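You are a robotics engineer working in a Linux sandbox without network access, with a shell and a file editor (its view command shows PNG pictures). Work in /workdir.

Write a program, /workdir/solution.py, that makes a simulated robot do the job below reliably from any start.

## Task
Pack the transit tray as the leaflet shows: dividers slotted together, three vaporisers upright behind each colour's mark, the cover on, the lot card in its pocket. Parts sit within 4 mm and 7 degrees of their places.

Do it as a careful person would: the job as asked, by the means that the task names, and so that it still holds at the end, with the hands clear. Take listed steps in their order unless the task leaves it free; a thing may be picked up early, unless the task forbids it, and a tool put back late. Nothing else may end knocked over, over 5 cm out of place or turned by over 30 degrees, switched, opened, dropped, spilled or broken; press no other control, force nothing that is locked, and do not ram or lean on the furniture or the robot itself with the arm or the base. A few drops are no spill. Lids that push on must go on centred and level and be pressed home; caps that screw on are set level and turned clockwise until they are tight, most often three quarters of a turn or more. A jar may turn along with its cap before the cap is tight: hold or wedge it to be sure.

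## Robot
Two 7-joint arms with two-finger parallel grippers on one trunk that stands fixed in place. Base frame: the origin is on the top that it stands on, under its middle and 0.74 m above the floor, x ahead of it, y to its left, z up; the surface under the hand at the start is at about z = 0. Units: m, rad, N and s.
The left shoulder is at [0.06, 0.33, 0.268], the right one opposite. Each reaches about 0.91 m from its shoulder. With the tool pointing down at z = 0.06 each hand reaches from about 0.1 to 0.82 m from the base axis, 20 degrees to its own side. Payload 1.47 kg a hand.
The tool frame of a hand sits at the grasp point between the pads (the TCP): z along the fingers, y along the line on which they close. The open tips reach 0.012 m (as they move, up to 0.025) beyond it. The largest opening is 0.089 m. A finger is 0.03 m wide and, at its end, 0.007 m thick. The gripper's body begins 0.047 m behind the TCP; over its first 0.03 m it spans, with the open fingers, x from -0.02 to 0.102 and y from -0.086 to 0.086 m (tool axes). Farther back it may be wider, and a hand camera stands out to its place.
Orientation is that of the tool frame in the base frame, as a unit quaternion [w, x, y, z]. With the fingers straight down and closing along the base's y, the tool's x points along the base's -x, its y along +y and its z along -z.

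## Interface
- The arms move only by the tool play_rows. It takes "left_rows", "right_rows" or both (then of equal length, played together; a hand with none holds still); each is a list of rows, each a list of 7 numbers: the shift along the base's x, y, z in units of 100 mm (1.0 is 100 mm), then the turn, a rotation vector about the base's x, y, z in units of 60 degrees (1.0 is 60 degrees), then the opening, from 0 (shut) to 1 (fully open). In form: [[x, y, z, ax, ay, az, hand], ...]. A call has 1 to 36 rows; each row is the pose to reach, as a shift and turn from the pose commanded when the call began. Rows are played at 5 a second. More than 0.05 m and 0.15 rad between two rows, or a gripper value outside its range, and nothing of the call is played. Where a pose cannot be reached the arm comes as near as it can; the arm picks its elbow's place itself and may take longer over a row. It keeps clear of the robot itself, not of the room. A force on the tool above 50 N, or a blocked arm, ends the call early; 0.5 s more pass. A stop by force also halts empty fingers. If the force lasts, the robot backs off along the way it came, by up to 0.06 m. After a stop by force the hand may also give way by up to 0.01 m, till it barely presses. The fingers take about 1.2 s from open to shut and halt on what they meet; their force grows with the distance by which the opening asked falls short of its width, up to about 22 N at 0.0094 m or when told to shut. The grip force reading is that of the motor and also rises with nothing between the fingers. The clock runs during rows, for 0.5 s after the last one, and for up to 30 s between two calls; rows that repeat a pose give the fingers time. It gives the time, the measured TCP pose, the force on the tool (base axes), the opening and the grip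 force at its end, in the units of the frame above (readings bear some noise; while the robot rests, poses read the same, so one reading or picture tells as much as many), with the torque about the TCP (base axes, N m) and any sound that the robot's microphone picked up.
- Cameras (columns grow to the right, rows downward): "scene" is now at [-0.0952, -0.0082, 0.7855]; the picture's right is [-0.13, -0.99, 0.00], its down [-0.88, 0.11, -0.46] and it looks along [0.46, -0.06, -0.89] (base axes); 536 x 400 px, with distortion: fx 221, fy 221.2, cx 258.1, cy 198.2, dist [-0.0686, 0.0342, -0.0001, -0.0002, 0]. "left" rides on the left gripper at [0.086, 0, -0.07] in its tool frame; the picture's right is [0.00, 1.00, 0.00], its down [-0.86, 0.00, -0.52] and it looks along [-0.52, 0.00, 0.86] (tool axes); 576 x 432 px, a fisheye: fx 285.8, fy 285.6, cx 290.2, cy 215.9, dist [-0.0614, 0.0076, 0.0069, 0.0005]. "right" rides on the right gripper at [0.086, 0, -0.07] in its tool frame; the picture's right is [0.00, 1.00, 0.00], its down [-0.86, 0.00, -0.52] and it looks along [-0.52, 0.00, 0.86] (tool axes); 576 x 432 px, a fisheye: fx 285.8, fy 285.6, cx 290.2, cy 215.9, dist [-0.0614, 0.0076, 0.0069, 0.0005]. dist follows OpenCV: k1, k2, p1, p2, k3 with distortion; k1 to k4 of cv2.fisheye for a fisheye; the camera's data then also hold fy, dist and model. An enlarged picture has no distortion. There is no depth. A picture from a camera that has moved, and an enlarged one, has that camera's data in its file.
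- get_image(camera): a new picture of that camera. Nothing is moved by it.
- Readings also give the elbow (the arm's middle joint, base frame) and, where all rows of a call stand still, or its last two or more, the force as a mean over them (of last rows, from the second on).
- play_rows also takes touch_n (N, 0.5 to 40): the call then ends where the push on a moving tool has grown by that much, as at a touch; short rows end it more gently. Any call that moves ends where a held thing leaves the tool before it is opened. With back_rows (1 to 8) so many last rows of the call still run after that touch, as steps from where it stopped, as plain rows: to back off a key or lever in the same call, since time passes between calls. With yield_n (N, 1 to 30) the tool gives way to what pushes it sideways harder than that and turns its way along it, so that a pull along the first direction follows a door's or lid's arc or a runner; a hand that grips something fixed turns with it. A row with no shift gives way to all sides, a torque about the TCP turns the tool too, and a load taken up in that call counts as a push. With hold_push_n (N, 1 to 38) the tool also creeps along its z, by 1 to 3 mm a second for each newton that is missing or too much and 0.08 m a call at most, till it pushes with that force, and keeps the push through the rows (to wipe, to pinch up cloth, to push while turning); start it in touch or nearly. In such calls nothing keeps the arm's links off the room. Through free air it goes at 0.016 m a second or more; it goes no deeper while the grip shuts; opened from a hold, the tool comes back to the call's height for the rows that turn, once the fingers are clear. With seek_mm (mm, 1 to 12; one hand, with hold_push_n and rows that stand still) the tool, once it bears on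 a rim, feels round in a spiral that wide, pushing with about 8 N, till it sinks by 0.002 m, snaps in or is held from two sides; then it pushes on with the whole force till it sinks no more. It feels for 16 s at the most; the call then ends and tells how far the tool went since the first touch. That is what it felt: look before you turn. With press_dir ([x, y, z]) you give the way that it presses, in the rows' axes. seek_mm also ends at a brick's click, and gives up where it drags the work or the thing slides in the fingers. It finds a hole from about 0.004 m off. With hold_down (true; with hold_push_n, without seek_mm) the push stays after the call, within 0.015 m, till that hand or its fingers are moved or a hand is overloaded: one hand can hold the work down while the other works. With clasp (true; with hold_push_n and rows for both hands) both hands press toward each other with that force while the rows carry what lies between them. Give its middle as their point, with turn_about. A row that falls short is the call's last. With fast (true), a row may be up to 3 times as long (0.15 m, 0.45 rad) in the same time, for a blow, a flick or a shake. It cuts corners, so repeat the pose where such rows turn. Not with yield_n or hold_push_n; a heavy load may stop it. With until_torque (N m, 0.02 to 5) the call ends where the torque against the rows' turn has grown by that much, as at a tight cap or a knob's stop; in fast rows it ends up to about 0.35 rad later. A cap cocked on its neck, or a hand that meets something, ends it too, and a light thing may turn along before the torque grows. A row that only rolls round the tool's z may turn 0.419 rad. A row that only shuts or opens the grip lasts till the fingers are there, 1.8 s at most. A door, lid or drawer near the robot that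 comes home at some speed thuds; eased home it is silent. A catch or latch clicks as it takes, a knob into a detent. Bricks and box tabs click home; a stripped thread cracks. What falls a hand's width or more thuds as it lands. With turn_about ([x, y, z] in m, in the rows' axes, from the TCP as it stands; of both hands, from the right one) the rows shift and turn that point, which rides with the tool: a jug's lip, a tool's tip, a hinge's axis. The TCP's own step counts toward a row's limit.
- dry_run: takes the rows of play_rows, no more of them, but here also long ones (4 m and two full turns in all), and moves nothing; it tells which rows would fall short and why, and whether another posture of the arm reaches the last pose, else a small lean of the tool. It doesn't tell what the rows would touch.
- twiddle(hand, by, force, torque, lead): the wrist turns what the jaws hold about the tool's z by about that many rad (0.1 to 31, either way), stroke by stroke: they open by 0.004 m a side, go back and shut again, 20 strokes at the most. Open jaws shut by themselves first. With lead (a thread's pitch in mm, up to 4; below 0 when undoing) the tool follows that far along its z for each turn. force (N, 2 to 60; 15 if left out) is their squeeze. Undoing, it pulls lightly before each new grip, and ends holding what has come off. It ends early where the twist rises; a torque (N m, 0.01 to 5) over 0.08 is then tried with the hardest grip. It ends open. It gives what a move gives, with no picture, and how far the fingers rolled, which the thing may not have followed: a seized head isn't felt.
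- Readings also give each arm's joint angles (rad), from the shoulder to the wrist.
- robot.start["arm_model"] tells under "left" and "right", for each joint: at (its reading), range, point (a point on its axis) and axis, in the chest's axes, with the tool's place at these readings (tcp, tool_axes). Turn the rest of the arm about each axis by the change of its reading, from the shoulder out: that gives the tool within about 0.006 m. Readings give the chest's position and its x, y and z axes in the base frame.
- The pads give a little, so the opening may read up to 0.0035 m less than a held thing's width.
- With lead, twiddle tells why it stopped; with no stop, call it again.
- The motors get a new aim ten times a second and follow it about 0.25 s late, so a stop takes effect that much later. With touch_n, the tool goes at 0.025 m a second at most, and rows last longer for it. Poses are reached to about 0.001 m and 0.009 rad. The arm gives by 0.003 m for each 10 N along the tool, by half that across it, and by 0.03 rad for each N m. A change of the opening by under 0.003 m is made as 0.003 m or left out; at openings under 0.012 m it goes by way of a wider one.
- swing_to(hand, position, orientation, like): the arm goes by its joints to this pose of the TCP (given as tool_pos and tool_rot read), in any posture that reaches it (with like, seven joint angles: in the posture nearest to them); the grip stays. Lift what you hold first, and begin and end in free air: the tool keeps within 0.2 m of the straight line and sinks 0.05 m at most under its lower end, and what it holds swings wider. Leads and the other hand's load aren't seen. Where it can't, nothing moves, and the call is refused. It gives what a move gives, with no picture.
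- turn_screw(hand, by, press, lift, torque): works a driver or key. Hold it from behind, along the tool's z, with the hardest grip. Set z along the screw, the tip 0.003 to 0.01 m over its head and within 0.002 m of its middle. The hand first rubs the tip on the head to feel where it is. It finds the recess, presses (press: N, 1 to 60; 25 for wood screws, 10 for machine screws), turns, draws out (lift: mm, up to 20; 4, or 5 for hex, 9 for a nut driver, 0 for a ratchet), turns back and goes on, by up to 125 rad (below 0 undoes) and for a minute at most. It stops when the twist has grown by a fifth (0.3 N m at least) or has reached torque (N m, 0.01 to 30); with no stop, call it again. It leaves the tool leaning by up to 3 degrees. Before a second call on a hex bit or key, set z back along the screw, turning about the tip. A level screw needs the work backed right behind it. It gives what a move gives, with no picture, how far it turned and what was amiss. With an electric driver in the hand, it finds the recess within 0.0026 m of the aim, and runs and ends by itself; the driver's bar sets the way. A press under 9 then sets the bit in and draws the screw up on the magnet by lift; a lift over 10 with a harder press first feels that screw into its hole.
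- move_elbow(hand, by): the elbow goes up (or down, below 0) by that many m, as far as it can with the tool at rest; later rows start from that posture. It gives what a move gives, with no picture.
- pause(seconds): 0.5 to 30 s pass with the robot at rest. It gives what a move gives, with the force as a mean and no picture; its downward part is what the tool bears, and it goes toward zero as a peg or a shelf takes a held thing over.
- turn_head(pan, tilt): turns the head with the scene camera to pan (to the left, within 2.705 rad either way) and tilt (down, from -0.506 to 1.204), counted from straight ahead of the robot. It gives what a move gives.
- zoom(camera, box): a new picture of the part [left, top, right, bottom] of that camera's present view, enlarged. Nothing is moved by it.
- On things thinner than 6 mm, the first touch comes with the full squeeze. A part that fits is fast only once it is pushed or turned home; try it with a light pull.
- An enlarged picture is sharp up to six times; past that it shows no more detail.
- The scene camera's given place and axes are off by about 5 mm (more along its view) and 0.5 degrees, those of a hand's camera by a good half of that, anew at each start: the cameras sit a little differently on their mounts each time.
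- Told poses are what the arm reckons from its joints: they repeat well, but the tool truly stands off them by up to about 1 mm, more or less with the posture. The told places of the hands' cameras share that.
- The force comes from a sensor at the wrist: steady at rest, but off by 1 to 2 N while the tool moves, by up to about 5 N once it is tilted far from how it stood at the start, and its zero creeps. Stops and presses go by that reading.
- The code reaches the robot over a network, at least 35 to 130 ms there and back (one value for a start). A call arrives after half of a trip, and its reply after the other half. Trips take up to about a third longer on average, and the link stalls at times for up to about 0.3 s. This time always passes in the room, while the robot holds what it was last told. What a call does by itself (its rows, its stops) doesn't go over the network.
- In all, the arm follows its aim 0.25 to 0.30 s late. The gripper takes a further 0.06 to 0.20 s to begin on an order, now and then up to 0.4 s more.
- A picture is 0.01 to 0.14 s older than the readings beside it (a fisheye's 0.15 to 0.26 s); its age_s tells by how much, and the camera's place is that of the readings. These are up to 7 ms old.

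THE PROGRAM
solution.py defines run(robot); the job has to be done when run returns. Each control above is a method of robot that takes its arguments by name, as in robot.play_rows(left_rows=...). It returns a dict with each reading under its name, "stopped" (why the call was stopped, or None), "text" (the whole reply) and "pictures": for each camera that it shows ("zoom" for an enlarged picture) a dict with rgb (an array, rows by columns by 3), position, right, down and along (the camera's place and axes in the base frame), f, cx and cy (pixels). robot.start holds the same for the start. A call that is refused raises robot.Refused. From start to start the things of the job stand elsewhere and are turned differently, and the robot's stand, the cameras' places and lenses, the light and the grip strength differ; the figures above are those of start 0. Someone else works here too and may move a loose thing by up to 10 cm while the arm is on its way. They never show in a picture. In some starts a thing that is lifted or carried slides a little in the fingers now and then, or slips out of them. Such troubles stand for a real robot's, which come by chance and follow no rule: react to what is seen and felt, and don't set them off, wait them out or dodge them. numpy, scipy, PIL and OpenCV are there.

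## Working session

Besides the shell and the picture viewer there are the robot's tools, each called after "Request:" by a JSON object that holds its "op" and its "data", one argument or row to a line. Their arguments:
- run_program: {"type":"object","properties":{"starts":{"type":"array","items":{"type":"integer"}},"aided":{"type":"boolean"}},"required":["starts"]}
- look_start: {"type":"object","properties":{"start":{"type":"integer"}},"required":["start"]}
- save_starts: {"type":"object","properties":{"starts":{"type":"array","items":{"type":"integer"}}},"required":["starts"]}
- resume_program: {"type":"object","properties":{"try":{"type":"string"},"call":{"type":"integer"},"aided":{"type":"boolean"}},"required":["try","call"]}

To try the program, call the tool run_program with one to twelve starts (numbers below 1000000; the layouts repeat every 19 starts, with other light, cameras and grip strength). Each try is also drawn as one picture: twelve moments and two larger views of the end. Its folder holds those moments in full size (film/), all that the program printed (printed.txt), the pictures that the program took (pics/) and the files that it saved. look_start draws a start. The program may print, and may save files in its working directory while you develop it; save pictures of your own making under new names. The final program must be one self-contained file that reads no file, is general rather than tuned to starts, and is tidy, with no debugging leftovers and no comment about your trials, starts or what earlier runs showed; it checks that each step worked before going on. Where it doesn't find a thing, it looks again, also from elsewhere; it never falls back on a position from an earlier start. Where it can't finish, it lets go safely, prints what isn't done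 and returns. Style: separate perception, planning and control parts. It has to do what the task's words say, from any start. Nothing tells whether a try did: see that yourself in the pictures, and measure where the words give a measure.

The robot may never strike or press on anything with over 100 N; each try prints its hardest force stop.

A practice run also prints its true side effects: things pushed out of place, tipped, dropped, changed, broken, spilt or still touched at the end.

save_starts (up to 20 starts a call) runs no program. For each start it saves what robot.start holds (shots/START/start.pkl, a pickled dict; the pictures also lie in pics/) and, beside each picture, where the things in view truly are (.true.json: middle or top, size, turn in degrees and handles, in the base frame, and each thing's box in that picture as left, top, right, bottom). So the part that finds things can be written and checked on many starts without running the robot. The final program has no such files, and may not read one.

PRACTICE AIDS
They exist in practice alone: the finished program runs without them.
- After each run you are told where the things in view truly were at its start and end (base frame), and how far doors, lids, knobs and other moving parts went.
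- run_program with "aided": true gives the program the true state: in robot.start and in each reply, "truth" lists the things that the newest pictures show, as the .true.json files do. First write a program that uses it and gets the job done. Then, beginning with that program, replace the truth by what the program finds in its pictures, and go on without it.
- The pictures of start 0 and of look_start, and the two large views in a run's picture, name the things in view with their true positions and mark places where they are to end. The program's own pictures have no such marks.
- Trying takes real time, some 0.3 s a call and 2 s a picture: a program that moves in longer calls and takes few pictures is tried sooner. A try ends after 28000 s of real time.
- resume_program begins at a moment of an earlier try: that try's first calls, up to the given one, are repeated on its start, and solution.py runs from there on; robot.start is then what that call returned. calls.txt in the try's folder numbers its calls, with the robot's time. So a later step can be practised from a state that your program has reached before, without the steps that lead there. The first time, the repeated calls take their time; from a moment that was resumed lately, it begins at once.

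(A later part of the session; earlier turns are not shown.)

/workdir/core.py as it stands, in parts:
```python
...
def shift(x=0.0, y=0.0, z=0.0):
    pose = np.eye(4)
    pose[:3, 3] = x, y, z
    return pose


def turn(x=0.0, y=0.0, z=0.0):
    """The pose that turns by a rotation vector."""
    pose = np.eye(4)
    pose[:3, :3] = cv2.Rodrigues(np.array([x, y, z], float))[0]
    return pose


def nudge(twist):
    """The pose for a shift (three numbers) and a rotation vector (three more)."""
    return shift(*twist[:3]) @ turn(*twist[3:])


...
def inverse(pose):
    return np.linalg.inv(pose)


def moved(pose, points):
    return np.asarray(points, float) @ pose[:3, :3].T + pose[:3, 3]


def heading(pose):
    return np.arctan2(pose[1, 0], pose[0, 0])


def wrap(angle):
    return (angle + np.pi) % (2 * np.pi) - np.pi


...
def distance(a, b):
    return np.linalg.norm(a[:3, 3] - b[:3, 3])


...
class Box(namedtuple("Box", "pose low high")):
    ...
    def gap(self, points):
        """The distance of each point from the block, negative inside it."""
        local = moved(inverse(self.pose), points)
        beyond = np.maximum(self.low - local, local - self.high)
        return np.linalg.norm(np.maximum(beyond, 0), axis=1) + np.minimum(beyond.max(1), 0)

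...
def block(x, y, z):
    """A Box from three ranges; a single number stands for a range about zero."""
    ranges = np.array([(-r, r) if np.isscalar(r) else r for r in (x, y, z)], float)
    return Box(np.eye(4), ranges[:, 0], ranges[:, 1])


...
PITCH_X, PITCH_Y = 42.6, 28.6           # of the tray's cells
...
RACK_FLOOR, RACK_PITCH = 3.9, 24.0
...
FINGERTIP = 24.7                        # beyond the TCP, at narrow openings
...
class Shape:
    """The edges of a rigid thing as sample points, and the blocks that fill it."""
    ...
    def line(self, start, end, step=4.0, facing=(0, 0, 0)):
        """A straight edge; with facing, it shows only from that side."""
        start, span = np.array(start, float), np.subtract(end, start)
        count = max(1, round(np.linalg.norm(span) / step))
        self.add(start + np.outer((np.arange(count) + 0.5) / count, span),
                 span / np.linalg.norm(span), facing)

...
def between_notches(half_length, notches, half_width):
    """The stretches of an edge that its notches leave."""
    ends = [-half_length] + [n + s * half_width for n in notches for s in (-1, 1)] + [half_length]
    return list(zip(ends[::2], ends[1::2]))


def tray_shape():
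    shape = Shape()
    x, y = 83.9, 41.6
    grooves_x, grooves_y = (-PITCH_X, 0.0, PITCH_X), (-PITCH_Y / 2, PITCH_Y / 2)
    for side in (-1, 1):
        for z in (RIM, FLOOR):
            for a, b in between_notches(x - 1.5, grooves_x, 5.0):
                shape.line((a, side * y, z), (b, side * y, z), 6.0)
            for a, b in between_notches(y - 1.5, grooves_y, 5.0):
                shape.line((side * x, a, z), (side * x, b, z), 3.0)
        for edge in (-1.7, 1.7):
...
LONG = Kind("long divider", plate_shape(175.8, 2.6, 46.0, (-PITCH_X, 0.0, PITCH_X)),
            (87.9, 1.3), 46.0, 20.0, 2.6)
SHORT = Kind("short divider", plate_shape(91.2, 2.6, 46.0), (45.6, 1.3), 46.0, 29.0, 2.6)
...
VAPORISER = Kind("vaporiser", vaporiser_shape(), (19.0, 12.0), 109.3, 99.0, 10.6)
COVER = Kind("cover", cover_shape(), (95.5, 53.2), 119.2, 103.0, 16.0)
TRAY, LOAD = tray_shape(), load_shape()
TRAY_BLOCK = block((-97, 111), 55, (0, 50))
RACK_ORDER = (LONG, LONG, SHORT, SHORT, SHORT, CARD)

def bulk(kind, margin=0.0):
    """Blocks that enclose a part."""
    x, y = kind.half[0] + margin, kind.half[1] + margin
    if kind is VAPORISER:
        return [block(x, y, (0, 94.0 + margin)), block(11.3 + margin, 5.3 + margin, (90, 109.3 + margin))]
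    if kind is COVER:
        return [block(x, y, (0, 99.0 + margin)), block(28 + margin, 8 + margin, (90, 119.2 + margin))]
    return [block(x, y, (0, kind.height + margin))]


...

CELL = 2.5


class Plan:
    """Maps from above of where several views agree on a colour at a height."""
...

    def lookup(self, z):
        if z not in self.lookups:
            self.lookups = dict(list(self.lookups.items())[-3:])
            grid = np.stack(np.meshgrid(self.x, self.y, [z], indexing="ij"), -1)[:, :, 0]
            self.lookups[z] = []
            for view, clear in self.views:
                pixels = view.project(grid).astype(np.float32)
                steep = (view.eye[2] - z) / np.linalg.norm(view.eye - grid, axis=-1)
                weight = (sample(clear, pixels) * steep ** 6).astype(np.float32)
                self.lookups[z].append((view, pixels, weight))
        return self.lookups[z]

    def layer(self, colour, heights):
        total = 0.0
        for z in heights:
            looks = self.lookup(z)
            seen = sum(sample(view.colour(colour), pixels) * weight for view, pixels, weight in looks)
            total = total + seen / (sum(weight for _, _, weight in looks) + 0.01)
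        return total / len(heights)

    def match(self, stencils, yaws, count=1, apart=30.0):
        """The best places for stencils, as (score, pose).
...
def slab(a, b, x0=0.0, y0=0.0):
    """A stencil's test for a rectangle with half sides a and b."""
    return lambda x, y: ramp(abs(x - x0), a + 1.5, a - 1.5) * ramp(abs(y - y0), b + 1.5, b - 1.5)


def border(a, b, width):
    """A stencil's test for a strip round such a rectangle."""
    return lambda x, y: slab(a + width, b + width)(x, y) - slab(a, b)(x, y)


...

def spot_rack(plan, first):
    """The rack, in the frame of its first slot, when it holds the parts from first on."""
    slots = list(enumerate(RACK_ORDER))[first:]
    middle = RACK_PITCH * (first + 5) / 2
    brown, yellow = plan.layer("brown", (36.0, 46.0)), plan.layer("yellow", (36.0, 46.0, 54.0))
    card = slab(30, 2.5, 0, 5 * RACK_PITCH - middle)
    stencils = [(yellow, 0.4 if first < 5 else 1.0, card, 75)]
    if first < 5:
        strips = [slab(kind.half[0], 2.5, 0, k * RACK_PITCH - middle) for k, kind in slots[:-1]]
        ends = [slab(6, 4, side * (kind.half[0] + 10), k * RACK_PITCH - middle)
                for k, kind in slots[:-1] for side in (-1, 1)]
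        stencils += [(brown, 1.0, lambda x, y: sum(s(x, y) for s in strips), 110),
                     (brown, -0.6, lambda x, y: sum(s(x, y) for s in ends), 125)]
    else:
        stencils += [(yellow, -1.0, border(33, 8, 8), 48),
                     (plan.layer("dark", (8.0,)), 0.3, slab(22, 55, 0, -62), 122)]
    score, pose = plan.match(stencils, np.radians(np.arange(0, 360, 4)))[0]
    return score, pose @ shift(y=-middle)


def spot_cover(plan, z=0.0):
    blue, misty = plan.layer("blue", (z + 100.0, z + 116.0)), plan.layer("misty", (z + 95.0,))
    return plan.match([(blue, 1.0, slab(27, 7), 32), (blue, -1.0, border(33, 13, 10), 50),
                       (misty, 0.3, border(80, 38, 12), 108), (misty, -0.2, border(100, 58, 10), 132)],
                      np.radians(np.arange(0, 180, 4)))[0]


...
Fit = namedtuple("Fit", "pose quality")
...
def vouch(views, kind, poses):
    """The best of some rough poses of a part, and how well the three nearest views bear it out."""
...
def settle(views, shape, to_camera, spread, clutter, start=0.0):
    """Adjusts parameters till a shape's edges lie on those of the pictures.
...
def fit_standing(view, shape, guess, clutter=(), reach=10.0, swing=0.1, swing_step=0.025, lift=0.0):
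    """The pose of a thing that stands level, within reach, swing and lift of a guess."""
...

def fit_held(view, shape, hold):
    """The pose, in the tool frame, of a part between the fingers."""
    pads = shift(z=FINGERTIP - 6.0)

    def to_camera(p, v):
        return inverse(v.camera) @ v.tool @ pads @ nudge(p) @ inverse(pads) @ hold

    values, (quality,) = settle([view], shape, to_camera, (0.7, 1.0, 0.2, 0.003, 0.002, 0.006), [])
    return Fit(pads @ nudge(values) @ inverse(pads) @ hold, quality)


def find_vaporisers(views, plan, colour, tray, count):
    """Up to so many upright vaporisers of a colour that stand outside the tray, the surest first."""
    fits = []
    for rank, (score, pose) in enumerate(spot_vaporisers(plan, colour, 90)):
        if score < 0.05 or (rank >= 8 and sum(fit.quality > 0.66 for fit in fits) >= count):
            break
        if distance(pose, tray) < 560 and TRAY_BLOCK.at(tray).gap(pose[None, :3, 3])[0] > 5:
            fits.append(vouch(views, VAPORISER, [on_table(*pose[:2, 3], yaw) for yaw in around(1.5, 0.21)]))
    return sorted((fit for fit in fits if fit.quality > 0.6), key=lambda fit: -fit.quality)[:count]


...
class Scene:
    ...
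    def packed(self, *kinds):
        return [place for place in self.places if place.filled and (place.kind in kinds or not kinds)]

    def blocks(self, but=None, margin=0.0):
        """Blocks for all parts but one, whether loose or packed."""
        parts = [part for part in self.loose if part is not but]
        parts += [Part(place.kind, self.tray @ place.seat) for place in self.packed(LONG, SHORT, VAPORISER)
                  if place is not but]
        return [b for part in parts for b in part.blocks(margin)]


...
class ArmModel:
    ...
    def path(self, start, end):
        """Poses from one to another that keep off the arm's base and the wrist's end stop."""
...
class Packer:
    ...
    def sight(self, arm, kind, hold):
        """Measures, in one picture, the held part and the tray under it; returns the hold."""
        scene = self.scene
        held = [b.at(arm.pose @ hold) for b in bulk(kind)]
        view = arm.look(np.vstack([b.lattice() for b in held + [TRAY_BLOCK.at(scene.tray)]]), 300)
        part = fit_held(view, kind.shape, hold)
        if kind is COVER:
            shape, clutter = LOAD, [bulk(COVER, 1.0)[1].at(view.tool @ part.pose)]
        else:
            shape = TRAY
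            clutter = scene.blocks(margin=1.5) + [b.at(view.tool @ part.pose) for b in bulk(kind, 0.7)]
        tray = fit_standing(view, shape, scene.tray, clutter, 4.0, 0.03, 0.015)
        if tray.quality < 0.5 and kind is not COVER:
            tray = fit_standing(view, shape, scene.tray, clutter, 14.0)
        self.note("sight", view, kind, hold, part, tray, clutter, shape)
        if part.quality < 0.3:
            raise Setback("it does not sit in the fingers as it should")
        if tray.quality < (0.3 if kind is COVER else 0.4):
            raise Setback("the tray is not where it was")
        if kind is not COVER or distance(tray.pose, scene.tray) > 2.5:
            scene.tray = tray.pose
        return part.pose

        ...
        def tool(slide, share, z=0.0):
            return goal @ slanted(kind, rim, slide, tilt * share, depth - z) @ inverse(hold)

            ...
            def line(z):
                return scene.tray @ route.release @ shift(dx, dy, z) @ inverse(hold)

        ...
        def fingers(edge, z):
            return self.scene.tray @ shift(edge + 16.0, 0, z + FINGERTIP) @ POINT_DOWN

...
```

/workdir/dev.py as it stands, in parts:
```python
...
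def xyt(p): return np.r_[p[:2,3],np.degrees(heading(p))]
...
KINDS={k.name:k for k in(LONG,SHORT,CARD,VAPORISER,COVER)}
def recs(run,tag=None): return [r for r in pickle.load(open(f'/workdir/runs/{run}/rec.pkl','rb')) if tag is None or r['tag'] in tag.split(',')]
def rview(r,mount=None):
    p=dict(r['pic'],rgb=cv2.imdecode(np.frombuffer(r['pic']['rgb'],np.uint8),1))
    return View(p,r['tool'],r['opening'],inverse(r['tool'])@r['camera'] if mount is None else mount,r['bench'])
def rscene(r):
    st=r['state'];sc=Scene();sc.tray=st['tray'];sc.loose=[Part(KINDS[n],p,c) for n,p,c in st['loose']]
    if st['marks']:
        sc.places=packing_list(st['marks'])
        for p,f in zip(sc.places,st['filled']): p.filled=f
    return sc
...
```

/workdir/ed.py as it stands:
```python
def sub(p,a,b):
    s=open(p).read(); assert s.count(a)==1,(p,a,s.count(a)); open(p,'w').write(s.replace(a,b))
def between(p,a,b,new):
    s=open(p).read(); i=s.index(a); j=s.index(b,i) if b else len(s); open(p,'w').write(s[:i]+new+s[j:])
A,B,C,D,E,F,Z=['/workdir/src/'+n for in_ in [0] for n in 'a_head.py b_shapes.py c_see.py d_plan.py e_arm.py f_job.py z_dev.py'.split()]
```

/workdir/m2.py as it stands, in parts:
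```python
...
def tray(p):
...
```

```bash
cd /workdir && cat > t22.py <<'E'
from dev import *
from multiprocessing import Pool
def fit2(view, shape, hold, starts):
    pads = shift(z=FINGERTIP - 6.0);out=[]
    for dz,pitch in starts:
        def pose(p): return pads @ nudge(p) @ shift(z=dz) @ turn(y=pitch) @ inverse(pads) @ hold
        values, (quality,) = settle([view], shape, lambda p,v: inverse(v.camera) @ v.tool @ pose(p), (0.7, 1.0, 1.0 if dz else 0.2, 0.003, 0.01 if pitch else 0.002, 0.006), [])
        out.append(Fit(pose(values),quality))
    return out
ST=[(0,0),(2.5,0),(5,0),(7.5,0),(0,.03),(0,-.03),(0,.06),(0,-.06)]
def job(run):
    R=recs(run,'sight,wide');o=[]
    for r,w in zip(R,R[1:]):
        if r['tag']!='sight' or w['tag']!='wide': continue
        k=KINDS[r['kind']];v=rview(r);hold=w['hold'];c=moved(v.tool@hold,(0,0,k.height/2));tr=None
        for t in w['truth']:
            at=np.array(t.get('centre',t.get('top')))*1e3
            if np.linalg.norm(at-c)<12 and k.name in t['name']: tr=(v.tool@hold)[:3,:3].T@(at-c)
        if tr is None: continue
        fs=fit2(v,k.shape,hold,ST)
        o.append((run,r['call'],k.name,tr,[(f.quality,moved(inverse(hold)@f.pose,(0,0,k.height/2))-(0,0,k.height/2)) for f in fs]))
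    return o
if __name__=='__main__':
    with Pool(4) as p: O=sum(p.map(job,[os.path.basename(d) for d in glob.glob('runs/015_*')]),[])
    pickle.dump(O,open('v/held.pkl','wb'))
    print(len(O))
    for run,call,k,tr,fs in O:
        q=np.array([f[0] for f in fs]);b=q.argmax()
        if abs(tr[2])>2.2 or abs(tr[0])>2.2 or q[b]>q[0]+0.06: print(run[4:],call,k[:5],'truth',tr,'q',q,'best',ST[b],fs[b][1])
E
nproc; time python3 t22.py | cut -c1-170
```

```text
2
381
start55 121 long  truth [0.38 0.25 0.9 ] q [0.8  0.86 0.81 0.8  0.84 0.73 0.68 0.84] best (2.5, 0) [ 0.46 -0.08 -2.63]
start55 127 long  truth [0.06 0.3  0.4 ] q [0.74 0.8  0.83 0.82 0.85 0.79 0.78 0.83] best (0, 0.03) [ 0.86 -0.11  0.01]
start55 158 short truth [ 0.29 -0.27  0.9 ] q [0.81 0.91 0.75 0.75 0.92 0.81 0.79 0.78] best (0, 0.03) [-1.05  0.19 -0.01]
start55 164 short truth [0.45 0.35 0.3 ] q [0.84 0.94 0.68 0.71 0.84 0.79 0.76 0.8 ] best (2.5, 0) [ 1.02  0.05 -1.62]
start55 176 short truth [ 0.3  -0.02  0.5 ] q [0.84 0.82 0.75 0.75 0.88 0.98 0.75 0.83] best (0, -0.03) [0.76 0.05 0.03]
start55 188 short truth [ 0.44 -0.63  0.8 ] q [0.84 0.86 0.7  0.72 0.88 0.98 0.76 0.84] best (0, -0.03) [0.82 0.05 0.04]
start55 200 short truth [1.16 0.15 0.69] q [0.79 0.79 0.74 0.71 0.7  0.87 0.73 0.8 ] best (0, -0.03) [0.86 0.12 0.03]
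start55 212 short truth [0.4  0.06 0.6 ] q [0.79 0.77 0.7  0.66 0.7  0.88 0.65 0.76] best (0, -0.03) [0.82 0.11 0.03]
start51 89 long  truth [ 1.1  -0.27  0.5 ] q [0.78 0.86 0.82 0.82 0.73 0.77 0.68 0.81] best (2.5, 0) [ 0.52  0.6  -2.79]
start51 126 long  truth [0.57 0.43 0.2 ] q [0.77 0.82 0.84 0.83 0.73 0.68 0.73 0.75] best (5, 0) [ 0.11  0.55 -4.88]
start51 211 short truth [0.25 0.38 1.1 ] q [0.76 0.7  0.72 0.7  0.87 0.83 0.87 0.81] best (0, 0.06) [0.88 0.73 0.01]
start51 223 short truth [-0.12  0.04  1.4 ] q [0.73 0.77 0.77 0.65 0.97 0.88 0.86 0.86] best (0, 0.03) [-0.85  0.7   0.06]
start51 304 short truth [ 0.88 -0.11  0.5 ] q [0.91 0.97 0.96 0.74 0.78 0.88 0.77 0.76] best (2.5, 0) [-0.6   0.62 -2.03]
start51 310 short truth [0.63 0.3  0.2 ] q [0.86 0.96 0.97 0.72 0.82 0.85 0.74 0.71] best (5, 0) [-1.25  0.68 -3.79]
start51 358 short truth [ 1.19  0.32 -0.12] q [0.79 0.81 0.73 0.75 0.93 0.8  0.68 0.7 ] best (0, 0.03) [ 0.22  0.7  -0.  ]
start51 389 short truth [ 0.86  0.23 -0.4 ] q [0.85 0.96 0.83 0.79 0.93 0.81 0.79 0.82] best (2.5, 0) [-0.74  0.65 -1.86]
start51 395 short truth [ 0.15  0.36 -0.2 ] q [0.86 0.94 0.7  0.69 0.71 0.83 0.71 0.81] best (2.5, 0) [-0.71  0.63 -1.88]
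start51 590 short truth [ 0.8  -0.09  0.4 ] q [0.8  0.8  0.71 0.71 0.93 0.79 0.84 0.69] best (0, 0.03) [-0.02  0.69  0.01]
start51 602 short truth [0.27 0.52 1.  ] q [0.84 0.87 0.77 0.72 0.95 0.83 0.85 0.77] best (0, 0.03) [-0.15  0.69  0.02]
start51 626 short truth [0.95 0.15 0.6 ] q [0.81 0.8  0.71 0.69 0.94 0.77 0.84 0.68] best (0, 0.03) [-0.25  0.69  0.03]
start51 713 short truth [ 1.1  -0.21 -0.3 ] q [0.81 0.85 0.7  0.71 0.95 0.84 0.71 0.71] best (0, 0.03) [ 0.35  0.7  -0.01]
start51 725 short truth [ 1.19 -0.06  0.49] q [0.85 0.83 0.77 0.67 0.93 0.8  0.83 0.73] best (0, 0.03) [0.21 0.72 0.  ]
start51 737 short truth [0.72 0.26 0.  ] q [0.79 0.82 0.72 0.69 0.92 0.79 0.81 0.72] best (0, 0.03) [0.18 0.68 0.  ]
start51 749 short truth [ 0.77 -0.05  0.2 ] q [0.86 0.83 0.78 0.72 0.96 0.86 0.84 0.76] best (0, 0.03) [0.07 0.65 0.02]
start51 761 short truth [1.57 0.44 0.7 ] q [0.81 0.87 0.74 0.68 0.96 0.71 0.84 0.7 ] best (0, 0.03) [0.1  0.69 0.02]
start51 773 short truth [ 0.91 -0.18  0.9 ] q [0.83 0.79 0.71 0.66 0.93 0.8  0.84 0.7 ] best (0, 0.03) [0.05 0.71 0.02]
start51 829 short truth [ 0.67 -0.36  0.2 ] q [0.85 0.96 0.8  0.81 0.95 0.81 0.79 0.82] best (2.5, 0) [-1.01  0.64 -1.54]
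start51 835 short truth [ 0.77 -0.54  0.8 ] q [0.84 0.95 0.7  0.68 0.84 0.81 0.71 0.8 ] best (2.5, 0) [-0.94  0.68 -1.59]
start51 883 short truth [0.38 0.19 0.6 ] q [0.77 0.67 0.73 0.67 0.83 0.77 0.83 0.77] best (0, 0.06) [ 1.33  0.73 -0.01]
start53 177 short truth [ 0.13 -0.42  0.6 ] q [0.87 0.85 0.95 0.79 0.81 0.85 0.7  0.71] best (5, 0) [ 1.22 -0.28 -3.85]
start53 189 short truth [0.17 0.11 0.8 ] q [0.82 0.84 0.84 0.76 0.69 0.95 0.7  0.87] best (0, -0.03) [ 0.24 -0.33  0.01]
start53 201 short truth [ 0.38 -0.33  0.6 ] q [0.81 0.82 0.84 0.69 0.68 0.92 0.71 0.82] best (0, -0.03) [ 0.17 -0.32  0.  ]
start53 213 short truth [ 0.37 -0.44  0.5 ] q [0.82 0.81 0.82 0.72 0.68 0.94 0.7  0.82] best (0, -0.03) [ 0.24 -0.31  0.  ]
start53 225 short truth [-0.03 -0.02  0.6 ] q [0.81 0.85 0.85 0.7  0.74 0.95 0.72 0.85] best (0, -0.03) [ 0.27 -0.34  0.  ]
start53 237 short truth [0.61 0.71 0.5 ] q [0.81 0.84 0.89 0.74 0.7  0.92 0.73 0.82] best (0, -0.03) [ 0.27 -0.3  -0.  ]
start53 249 short truth [0.02 0.34 0.6 ] q [0.79 0.82 0.81 0.7  0.68 0.92 0.67 0.8 ] best (0, -0.03) [ 0.32 -0.33  0.  ]
start53 306 short truth [ 0.48 -0.22 -0.1 ] q [0.83 0.82 0.9  0.69 0.7  0.8  0.7  0.69] best (5, 0) [-1.28  0.27 -3.8 ]
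start53 312 short truth [0.1 0.3 0.6] q [0.83 0.94 0.96 0.73 0.78 0.82 0.7  0.68] best (5, 0) [-1.25  0.31 -3.81]
start53 324 short truth [-0.41 -0.06  0.7 ] q [0.86 0.94 0.81 0.75 0.71 0.84 0.72 0.71] best (2.5, 0) [-0.67  0.28 -1.94]
start53 519 short truth [-0.3   0.28  0.8 ] q [0.78 0.72 0.73 0.66 0.84 0.79 0.85 0.81] best (0, 0.06) [ 1.19  0.32 -0.01]
start53 531 short truth [-0.48 -0.08  0.5 ] q [0.8  0.73 0.76 0.72 0.84 0.81 0.86 0.79] best (0, 0.06) [ 1.31  0.34 -0.01]
start53 606 short truth [-0.41 -0.36 -0.1 ] q [0.85 0.84 0.83 0.7  0.73 0.94 0.68 0.7 ] best (0, -0.03) [-0.38  0.31  0.02]
start53 618 short truth [-0.61  0.29 -0.1 ] q [0.82 0.94 0.7  0.71 0.7  0.92 0.68 0.69] best (2.5, 0) [-0.69  0.3  -1.91]
start53 697 short truth [-0.35  0.29 -0.7 ] q [0.78 0.83 0.91 0.78 0.78 0.81 0.7  0.68] best (5, 0) [-1.19  0.27 -3.89]
start53 703 short truth [ 0.3  -0.23 -0.  ] q [0.78 0.83 0.93 0.68 0.81 0.91 0.69 0.66] best (5, 0) [-1.12  0.29 -3.92]
start53 844 short truth [ 0.67 -0.09  0.  ] q [0.78 0.88 0.92 0.8  0.79 0.82 0.69 0.83] best (5, 0) [-1.06  0.27 -4.03]
start53 850 short truth [ 0.74 -0.4  -0.2 ] q [0.76 0.93 0.95 0.73 0.79 0.8  0.8  0.81] best (5, 0) [-1.    0.34 -4.07]
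start53 899 short truth [ 0.54 -0.15 -0.2 ] q [0.83 0.86 0.95 0.73 0.81 0.96 0.74 0.72] best (0, -0.03) [ 0.31 -0.32  0.01]
start53 923 short truth [0.08 0.16 0.39] q [0.76 0.81 0.83 0.71 0.79 0.91 0.68 0.66] best (0, -0.03) [ 0.22 -0.33  0.01]
start53 935 short truth [-0.32  0.35  0.3 ] q [0.82 0.81 0.81 0.7  0.76 0.89 0.72 0.8 ] best (0, -0.03) [ 0.22 -0.32  0.01]
start47 95 long  truth [-0.9   0.06  0.3 ] q [0.8  0.82 0.85 0.8  0.75 0.83 0.62 0.91] best (0, -0.06) [ 0.16 -0.37 -0.  ]
start47 101 long  truth [-0.03 -0.11  0.3 ] q [0.79 0.89 0.85 0.85 0.75 0.72 0.54 0.8 ] best (2.5, 0) [-0.89 -0.36 -2.55]
start47 169 short truth [-0.82 -0.04  0.3 ] q [0.86 0.97 0.69 0.74 0.92 0.79 0.73 0.79] best (2.5, 0) [-0.92  0.33 -1.71]
start47 199 short truth [-0.3  -0.32  0.6 ] q [0.81 0.71 0.76 0.74 0.84 0.79 0.9  0.8 ] best (0, 0.06) [ 1.47  0.41 -0.01]
start47 211 short truth [-0.06  0.05  1.5 ] q [0.81 0.82 0.72 0.72 0.95 0.79 0.86 0.67] best (0, 0.03) [-0.4   0.37  0.04]
start47 223 short truth [0.61 0.22 1.3 ] q [0.83 0.8  0.72 0.77 0.96 0.82 0.85 0.72] best (0, 0.03) [-0.39  0.39  0.04]
start47 315 short truth [-0.31 -0.32  0.6 ] q [0.75 0.84 0.62 0.66 0.71 0.79 0.66 0.74] best (2.5, 0) [-0.95  0.67 -1.6 ]
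start47 352 short truth [-0.57  0.44  0.5 ] q [0.79 0.88 0.68 0.59 0.82 0.75 0.71 0.79] best (2.5, 0) [-0.75  0.69 -1.83]
start47 426 vapor truth [ 0.4   0.47 -4.15] q [0.55 0.76 0.8  0.51 0.57 0.46 0.37 0.4 ] best (5, 0) [-0.07  0.29 -4.52]
start47 449 vapor truth [-0.52  0.23 -1.55] q [0.71 0.82 0.81 0.5  0.63 0.68 0.48 0.46] best (2.5, 0) [-0.3  -0.39 -1.98]
start47 534 vapor truth [ 0.83 -0.    0.95] q [0.62 0.5  0.5  0.46 0.59 0.74 0.52 0.55] best (0, -0.03) [ 1.37 -0.09  0.07]
start47 550 vapor truth [2.02 0.76 0.26] q [0.36 0.36 0.37 0.35 0.47 0.49 0.47 0.43] best (0, -0.03) [2.08 0.32 0.06]
start47 558 vapor truth [3.14 0.94 0.64] q [0.31 0.43 0.38 0.4  0.41 0.42 0.48 0.43] best (0, 0.06) [-3.23 -0.34  0.16]
start47 566 vapor truth [4.23 1.29 0.95] q [0.38 0.41 0.35 0.38 0.43 0.36 0.47 0.4 ] best (0, 0.06) [-2.49 -0.56  0.09]
start47 574 vapor truth [3.55 0.55 0.65] q [0.33 0.41 0.34 0.34 0.39 0.33 0.46 0.38] best (0, 0.06) [-2.43 -0.52  0.09]
start41 100 long  truth [-0.25 -0.3   0.2 ] q [0.87 0.93 0.85 0.84 0.82 0.86 0.77 0.91] best (2.5, 0) [-0.18 -0.29 -2.68]
start41 131 long  truth [-0.05  0.43  0.7 ] q [0.83 0.88 0.85 0.86 0.96 0.77 0.78 0.89] best (0, 0.03) [-0.52 -0.23 -0.  ]
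start41 137 long  truth [-0.1   0.52  0.4 ] q [0.83 0.91 0.87 0.83 0.94 0.82 0.69 0.88] best (0, 0.03) [-0.38 -0.23  0.02]
start41 281 short truth [ 0.38 -0.07  0.5 ] q [0.76 0.67 0.66 0.49 0.62 0.84 0.68 0.51] best (0, -0.03) [-0.39  0.51  0.02]
start41 356 short truth [ 0.43 -0.72  0.1 ] q [0.76 0.68 0.55 0.54 0.55 0.63 0.82 0.52] best (0, 0.06) [-0.23  0.48  0.06]
start41 494 short truth [-0.25 -0.22 -0.4 ] q [0.8  0.81 0.7  0.66 0.89 0.75 0.91 0.74] best (0, 0.06) [ 1.99  0.31 -0.02]
start44 202 short truth [-0.69 -0.    0.1 ] q [0.87 0.95 0.8  0.8  0.96 0.83 0.82 0.83] best (0, 0.03) [ 1.1  -0.52 -0.02]
start44 208 short truth [-0.57 -0.21 -0.2 ] q [0.82 0.9  0.7  0.6  0.82 0.78 0.73 0.82] best (2.5, 0) [-0.84 -0.4  -1.78]
start44 323 short truth [-1.11  0.1  -4.  ] q [0.83 0.92 0.97 0.78 0.79 0.84 0.77 0.85] best (5, 0) [-0.74 -0.52 -4.44]
start44 329 short truth [-1.43  0.39 -3.7 ] q [0.83 0.93 0.93 0.79 0.82 0.83 0.84 0.83] best (2.5, 0) [ 0.02 -0.43 -2.68]
start44 509 vapor truth [-1.02  0.56 -1.75] q [0.65 0.92 0.56 0.52 0.59 0.83 0.55 0.84] best (2.5, 0) [-0.65 -0.1  -2.29]
start44 578 vapor truth [-0.22  0.42 -5.65] q [0.59 0.96 0.96 0.96 0.63 0.62 0.36 0.49] best (7.5, 0) [-0.6  -0.13 -5.81]
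start39 132 long  truth [-0.11  0.36  0.3 ] q [0.88 0.91 0.77 0.68 0.8  0.95 0.85 0.82] best (0, -0.03) [-0.56 -0.11 -0.01]
start39 254 short truth [-0.18  0.17  1.  ] q [0.8  0.76 0.82 0.69 0.9  0.78 0.74 0.82] best (0, 0.03) [ 0.92  0.12 -0.01]
start39 635 vapor truth [-0.34 -0.38  0.25] q [0.83 0.77 0.46 0.48 0.89 0.68 0.69 0.6 ] best (0, 0.03) [-0.45 -0.06 -0.03]
start49 102 long  truth [-0.25 -0.1   0.5 ] q [0.71 0.79 0.68 0.59 0.73 0.71 0.72 0.78] best (2.5, 0) [ 0.75 -0.51 -2.37]
start49 133 long  truth [-0.06 -0.31 -0.1 ] q [0.88 0.79 0.78 0.65 0.95 0.81 0.69 0.8 ] best (0, 0.03) [ 0.78 -0.57  0.02]
start49 170 short truth [ 0.44 -0.1  -3.7 ] q [0.66 0.75 0.77 0.88 0.73 0.64 0.74 0.8 ] best (7.5, 0) [-0.64 -0.56 -7.01]
start49 176 short truth [ 0.72  0.13 -4.3 ] q [0.67 0.77 0.9  0.9  0.73 0.65 0.77 0.8 ] best (5, 0) [ 0.13 -0.5  -5.24]
start49 213 short truth [-0.23  0.16  0.6 ] q [0.8  0.9  0.65 0.57 0.79 0.76 0.72 0.75] best (2.5, 0) [-0.82 -0.51 -1.76]
start42 137 long  truth [ 0.45 -0.42  0.2 ] q [0.79 0.86 0.86 0.75 0.89 0.77 0.74 0.85] best (0, 0.03) [-0.76 -0.46  0.02]
start42 174 short truth [ 0.1 -0.4  0.2] q [0.88 0.97 0.86 0.67 0.74 0.89 0.72 0.71] best (2.5, 0) [-0.61  0.53 -1.98]
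start42 320 short truth [ 0.8   0.47 -0.7 ] q [0.81 0.74 0.73 0.68 0.72 0.88 0.73 0.86] best (0, -0.03) [-0.44  0.27  0.01]
start42 351 short truth [ 0.26  0.67 -0.2 ] q [0.86 0.95 0.72 0.71 0.92 0.83 0.8  0.83] best (2.5, 0) [-1.01  0.21 -1.45]
start42 357 short truth [ 0.09  0.07 -0.1 ] q [0.85 0.97 0.75 0.69 0.85 0.86 0.71 0.86] best (2.5, 0) [-0.98  0.23 -1.5 ]
start42 609 vapor truth [-0.37  0.67 -0.16] q [0.85 0.84 0.52 0.42 0.91 0.77 0.58 0.68] best (0, 0.03) [-0.31 -0.31 -0.  ]
start52 78 long  truth [-0.87 -0.24  0.8 ] q [0.74 0.78 0.74 0.72 0.81 0.75 0.69 0.79] best (0, 0.03) [ 0.42 -0.28  0.01]
start52 84 long  truth [-1.12  0.41  1.1 ] q [0.7  0.73 0.71 0.69 0.75 0.76 0.79 0.76] best (0, 0.06) [ 1.1  -0.27 -0.01]
start52 115 long  truth [0.25 0.3  0.1 ] q [0.75 0.78 0.73 0.67 0.83 0.75 0.66 0.8 ] best (0, 0.03) [ 1.03 -0.3  -0.01]
start52 121 long  truth [0.06 0.6  0.6 ] q [0.75 0.75 0.73 0.66 0.81 0.78 0.62 0.89] best (0, -0.06) [-0.41 -0.3   0.01]
start52 219 short truth [ 0.32 -0.25  0.7 ] q [0.55 0.5  0.43 0.42 0.54 0.61 0.51 0.57] best (0, -0.03) [0.23 0.28 0.02]
start52 243 short truth [-0.03  0.15  0.1 ] q [0.53 0.51 0.42 0.4  0.47 0.62 0.46 0.57] best (0, -0.03) [0.36 0.3  0.01]
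start52 255 short truth [ 0.77 -0.16  1.17] q [0.59 0.52 0.52 0.45 0.48 0.56 0.5  0.66] best (0, -0.06) [0.53 0.27 0.03]
start52 267 short truth [0.63 0.32 0.8 ] q [0.44 0.52 0.45 0.44 0.49 0.52 0.5  0.54] best (0, -0.06) [0.43 0.36 0.03]
start52 279 short truth [-0.14  0.07  0.9 ] q [0.47 0.54 0.52 0.49 0.46 0.55 0.7  0.58] best (0, 0.06) [-1.01  0.15  0.01]
start52 366 short truth [1.4  0.36 0.69] q [0.57 0.54 0.42 0.37 0.52 0.64 0.49 0.55] best (0, -0.03) [0.87 0.34 0.04]
start52 378 short truth [1.18 0.02 1.29] q [0.47 0.51 0.48 0.48 0.57 0.57 0.46 0.58] best (0, -0.06) [0.64 0.2  0.01]
start52 390 short truth [ 0.49 -0.03  0.8 ] q [0.52 0.45 0.42 0.41 0.49 0.6  0.49 0.52] best (0, -0.03) [0.89 0.35 0.03]
start54 96 long  truth [0.71 0.22 0.5 ] q [0.7  0.75 0.77 0.79 0.71 0.71 0.62 0.8 ] best (0, -0.06) [-0.43 -0.48  0.01]
start54 102 long  truth [ 1.28 -0.61  0.1 ] q [0.65 0.76 0.75 0.77 0.7  0.74 0.64 0.84] best (0, -0.06) [-0.39 -0.47  0.01]
start54 139 long  truth [ 0.21 -0.24  0.  ] q [0.75 0.84 0.85 0.79 0.82 0.71 0.66 0.74] best (5, 0) [ 0.19 -0.48 -4.76]
start54 213 short truth [-0.19  0.06  0.4 ] q [0.83 0.93 0.69 0.64 0.83 0.78 0.71 0.78] best (2.5, 0) [ 0.98  0.36 -1.6 ]
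start38 170 short truth [-1.    0.18 -0.2 ] q [0.86 0.97 0.75 0.63 0.95 0.82 0.67 0.81] best (2.5, 0) [-1.13 -0.1  -1.49]
start38 207 short truth [-0.28  0.04 -0.4 ] q [0.87 0.98 0.79 0.72 0.79 0.84 0.81 0.83] best (2.5, 0) [-0.82 -0.11 -1.81]
start38 256 short truth [-0.42 -0.2  -0.  ] q [0.85 0.96 0.78 0.75 0.98 0.79 0.83 0.8 ] best (0, 0.03) [ 0.91 -0.06 -0.02]
real	0m17.167s
user	0m31.679s
sys	0m0.833s
```

```bash
cd /workdir && cat > e4.py <<'E'
from ed import *
# --- tray outline with the dividers' crests
sub(B,'''def tray_shape():
    shape = Shape()
''','''def tray_shape(dividers=()):
    """The tray, with the crests of the dividers in it, each given as a kind and a pose."""
    shape = Shape()
    for (kind, seat), side in itertools.product(dividers, (-1, 1)):
        for a, b in between_notches(kind.half[0], (-PITCH_X, 0.0, PITCH_X) if kind is LONG else (), 4.0):
            shape.line(*moved(seat, [(end, side * kind.half[1], kind.height + 0.1) for end in (a, b)]),
                       6.0 if kind is LONG else 3.0)
''')
sub(B,'''    return [block(x, y, (0, kind.height + margin))]''','''    return [block(x, y, (0, kind.height))]''')
sub(D,'''    def blocks(self, but=None, margin=0.0):
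        """Blocks for all''','''    def outline(self):
        return tray_shape([(place.kind, place.seat) for place in self.packed(LONG, SHORT)])

    def blocks(self, but=None, margin=0.0):
        """Blocks for all''')
sub(F,"            shape = TRAY\n","            shape = scene.outline()\n")
between(C,'def fit_held(','def find_vaporisers','''def fit_held(view, kind, hold):
    """The pose, in the tool frame, of a part between the fingers.

    A slide along the fingers shows on a vaporiser, but not on a plate seen edge on.
    """
    pads, fits = shift(z=FINGERTIP - 6.0), []
    for slide in (0.0, 3.0, 6.0) if kind is VAPORISER else (0.0,):
        def pose(p):
            return pads @ shift(z=slide) @ nudge(p) @ inverse(pads) @ hold

        values, (quality,) = settle([view], kind.shape, lambda p, v: inverse(v.camera) @ v.tool @ pose(p),
                                    (0.7, 1.0, 1.0 if slide else 0.2, 0.003, 0.002, 0.006), [])
        fits.append(Fit(pose(values), quality - 0.09 * bool(slide)))
    return max(fits, key=lambda fit: fit.quality)


''')
sub(F,"fit_held(view, kind.shape, hold)","fit_held(view, kind, hold)")
E
python3 e4.py && cat > t23.py <<'E'
from dev import *
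from multiprocessing import Pool
def job(run):
    o=[]
    for r in recs(run,'sight'):
        k=KINDS[r['kind']]
        if k is COVER or k is LONG: continue
        v=rview(r);sc=rscene(r)
        part=fit_held(v,k,r['hold'])
        clutter=sc.blocks(margin=1.5)+[b.at(v.tool@part.pose) for b in bulk(k,0.7)]
        f=fit_standing(v,sc.outline(),sc.tray,clutter,4.0,0.03,0.015)
        o.append((run,r['call'],k.name,xyt(inverse(sc.tray)@r['tray'][0]),r['tray'][1],xyt(inverse(sc.tray)@f.pose),f.quality))
    return o
if __name__=='__main__':
    with Pool(2) as p: O=sum(p.map(job,[os.path.basename(d) for d in glob.glob('runs/015_*')]),[])
    for k in ('short divider','vaporiser','lot card'):
        o=[x for x in O if x[2]==k];a=np.array([x[3] for x in o]);b=np.array([x[5] for x in o])
        print(k,len(o),'old',a.std(0),'new',b.std(0),'diff',(b-a).mean(0),(b-a).std(0),'q',np.percentile([x[4] for x in o],[0,10,50]),np.percentile([x[6] for x in o],[0,10,50]))
    for x in O:
        if abs(x[3]-x[5])[:2].max()>1.1: print(x[0][4:],x[1],x[2][:5],x[3],'%.2f'%x[4],x[5],'%.2f'%x[6])
E
python3 t23.py
```

```text
short divider 247 old [0.36 0.71 0.23] new [0.38 0.68 0.23] diff [0.03 0.02 0.01] [0.16 0.16 0.08] q [0.53 0.61 0.84] [0.46 0.63 0.8 ]
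vaporiser 103 old [0.73 0.54 0.11] new [0.89 0.53 0.11] diff [ 0.16 -0.01 -0.01] [0.76 0.04 0.03] q [0.54 0.62 0.73] [0.53 0.65 0.73]
lot card 6 old [0.49 0.27 0.13] new [0.48 0.27 0.13] diff [-0.   -0.01 -0.  ] [0.   0.02 0.01] q [0.5  0.52 0.56] [0.5  0.51 0.56]
start47 518 vapor [-4.17 -0.2   0.05] 0.65 [ 0.09 -0.2   0.04] 0.68
start47 526 vapor [0.97 0.54 0.01] 0.69 [ 4.67  0.57 -0.03] 0.66
start47 534 vapor [-0.39 -0.15 -0.04] 0.61 [ 3.47 -0.11 -0.05] 0.70
start47 542 vapor [-0.29  0.16  0.  ] 0.70 [ 3.6   0.18 -0.  ] 0.70
```

```bash
cd /workdir && cat > e5.py <<'E'
from ed import *
between(C,'def spot_rack(','def spot_cover','''def spot_racks(plan, first, tray):
    """Likely poses of the rack, in the frame of its first slot, when it holds the parts from first on."""
    slots = list(enumerate(RACK_ORDER))[first:]
    middle = RACK_PITCH * (first + 5) / 2
    spots = plan.grid(30.0).reshape(-1, 3)
    outside = (TRAY_BLOCK.at(tray).gap(spots) > 8) & (np.linalg.norm(spots - tray[:3, 3], axis=1) < NEARBY)
    outside = outside.reshape(len(plan.x), -1).astype(np.float32)
    brown = plan.layer("brown", (36.0, 46.0)) * outside
    yellow = plan.layer("yellow", (36.0, 46.0, 54.0)) * outside
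    card = slab(30, 2.5, 0, 5 * RACK_PITCH - middle)
    stencils = [(yellow, 0.4 if first < 5 else 1.0, card, 75)]
    if first < 5:
        strips = [slab(kind.half[0], 2.5, 0, k * RACK_PITCH - middle) for k, kind in slots[:-1]]
        ends = [slab(6, 4, side * (kind.half[0] + 10), k * RACK_PITCH - middle)
                for k, kind in slots[:-1] for side in (-1, 1)]
        stencils += [(brown, 1.0, lambda x, y: sum(s(x, y) for s in strips), 110),
                     (brown, -0.6, lambda x, y: sum(s(x, y) for s in ends), 125)]
    else:
        stencils += [(yellow, -1.0, border(33, 8, 8), 48),
                     (plan.layer("dark", (8.0,)), 0.3, slab(22, 55, 0, -62), 122)]
    return [pose @ shift(y=-middle) for _, pose in plan.match(stencils, np.radians(np.arange(0, 360, 4)), 3)]


''')
sub(C,'''    def lookup(self, z):
        if z not in self.lookups:
            self.lookups = dict(list(self.lookups.items())[-3:])
            grid = np.stack(np.meshgrid(self.x, self.y, [z], indexing="ij"), -1)[:, :, 0]
''','''    def grid(self, z):
        return np.stack(np.meshgrid(self.x, self.y, [z], indexing="ij"), -1)[:, :, 0]

    def lookup(self, z):
        if z not in self.lookups:
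            self.lookups = dict(list(self.lookups.items())[-3:])
            grid = self.grid(z)
''')
sub(C,"CELL = 2.5\n","CELL = 2.5\nNEARBY = 560.0      # how far from the tray its parts are sought\n")
sub(C,"distance(pose, tray) < 560","distance(pose, tray) < NEARBY")
sub(B,'''def bulk(kind''','''def slot(rack, index):
    return rack @ shift(0, index * RACK_PITCH, RACK_FLOOR)


def bulk(kind''')
E
python3 e5.py && cat > t24.py <<'E'
from dev import *
from multiprocessing import Pool
def job(run):
    try: R=recs(run,'survey')
    except Exception as e: return []
    o=[];known=None
    for call in sorted(set(r['call'] for r in R))[:4]:
        rs=[r for r in R if r['call']==call];V=[rview(r) for r in rs];sc=rscene(rs[0]);plan=Plan(V)
        first=len(sc.packed(LONG,SHORT));C=spot_racks(plan,first,sc.tray)
        if known is None: known=C[0]
        def q(rack): return np.array([vouch(V,k,[slot(rack,i)@turn(z=a) for a in(-.04,0,.04)]).quality for i,k in enumerate(RACK_ORDER) if i>=first])
        o.append(f"{run} {call} known {q(known)} | "+' '.join('d%.0f/%.0f %.2f'%(distance(slot(c,5),slot(known,5)),np.degrees(wrap(heading(c)-heading(known))),q(c).mean()) for c in C))
    return o
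if __name__=='__main__':
    with Pool(2) as p:
        for o in p.imap(job,['015_start%d'%s for s in(38,41,44,47,49,55,52)]+['010_start%d'%s for s in(20,26,36)]): print('\n'.join(o))
E
time python3 t24.py
```

```text
015_start38 30 known [0.71 0.7  0.71 0.7  0.7  0.75] | d0/0 0.71 d26/4 0.50 d26/-4 0.52
015_start38 573 known [0.72] | d5/0 0.73 d480/180 0.44 d26/0 0.49
015_start38 600 known [0.73] | d3/0 0.72 d423/-176 0.62 d480/180 0.46
015_start38 627 known [0.71] | d3/0 0.71 d478/180 0.46 d423/-176 0.60
015_start41 29 known [0.66 0.69 0.7  0.66 0.69 0.72] | d0/0 0.69 d30/0 0.53 d151/-128 0.30
015_start41 335 known [0.66 0.72 0.71] | d4/0 0.69 d31/0 0.54 d30/-8 0.42
015_start41 479 known [0.67 0.72 0.75] | d4/0 0.70 d31/0 0.55 d30/-8 0.44
015_start41 663 known [0.71 0.73] | d3/0 0.72 d357/-12 0.54 d383/112 0.44
015_start44 30 known [0.71 0.68 0.71 0.77 0.65 0.72] | d0/0 0.71 d26/-4 0.55 d30/0 0.49
015_start44 454 known [0.71] | d2/180 0.70 d382/8 0.53 d452/-172 0.43
015_start44 494 known [0.72] | d2/180 0.71 d380/164 0.45 d455/180 0.38
015_start44 741 known [0.71] | d2/180 0.70 d382/8 0.51 d455/180 0.36
015_start47 30 known [0.71 0.71 0.74 0.72 0.67 0.69] | d0/0 0.71 d26/4 0.49 d22/-8 0.45
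015_start47 301 known [0.75 0.75 0.66 0.65] | d1/0 0.70 d99/-176 0.49 d98/172 0.44
015_start47 612 known [0.68] | d2/-4 0.68 d472/176 0.43 d406/168 0.43
015_start49 30 known [0.73 0.71 0.66 0.64 0.61 0.65] | d0/0 0.67 d26/4 0.50 d30/0 0.49
015_start49 269 known [0.6  0.66] | d2/4 0.65 d405/0 0.50 d433/124 0.42
015_start49 296 known [0.6  0.67] | d3/4 0.63 d403/0 0.49 d328/20 0.23
015_start49 323 known [0.61 0.63] | d2/4 0.63 d405/0 0.50 d328/20 0.22
015_start55 29 known [0.69 0.68 0.71 0.64 0.66 0.67] | d0/0 0.68 d26/-4 0.54 d30/0 0.49
015_start55 372 known [0.67 0.65 0.66] | d4/0 0.66 d451/-176 0.39 d393/72 0.41
015_start55 399 known [0.66 0.63 0.67] | d6/-4 0.66 d451/-176 0.39 d392/72 0.42
015_start55 426 known [0.67 0.65 0.67] | d4/0 0.66 d451/-176 0.39 d392/72 0.39
015_start52 29 known [0.69 0.7  0.71 0.68 0.65 0.63] | d0/0 0.68 d30/0 0.51 d26/-4 0.52
015_start52 321 known [0.7  0.67 0.64] | d2/0 0.66 d416/-176 0.45 d447/-64 0.46
010_start20 30 known [0.7  0.71 0.77 0.76 0.7  0.71] | d0/0 0.72 d22/8 0.50 d26/-4 0.49
010_start20 120 known [0.69 0.77 0.76 0.72 0.71] | d4/0 0.73 d21/8 0.50 d30/-4 0.49
010_start20 160 known [0.56 0.6  0.77 0.7  0.72] | d7/4 0.66 d29/-4 0.50 d36/8 0.50
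010_start26 30 known [0.68 0.7  0.65 0.68 0.66 0.68] | d0/0 0.68 d26/4 0.47 d30/0 0.53
010_start26 121 known [0.17 0.66 0.67 0.66 0.69] | d5/0 0.58 d30/0 0.51 d35/0 0.48
010_start26 157 known [0.17 0.64 0.68 0.67 0.69] | d5/0 0.58 d30/0 0.52 d35/0 0.47
010_start26 193 known [0.17 0.65 0.68 0.65 0.67] | d5/0 0.58 d30/0 0.51 d35/0 0.47
010_start36 29 known [0.71 0.71 0.74 0.64 0.67 0.68] | d0/0 0.69 d30/0 0.55 d26/4 0.50
010_start36 198 known [0.22 0.65 0.64 0.67] | d92/48 0.31 d168/-140 0.31 d2/0 0.54
010_start36 234 known [0.23 0.66 0.64 0.68] | d92/48 0.31 d168/-140 0.32 d2/0 0.55
real	0m56.298s
user	1m48.470s
sys	0m0.586s
```

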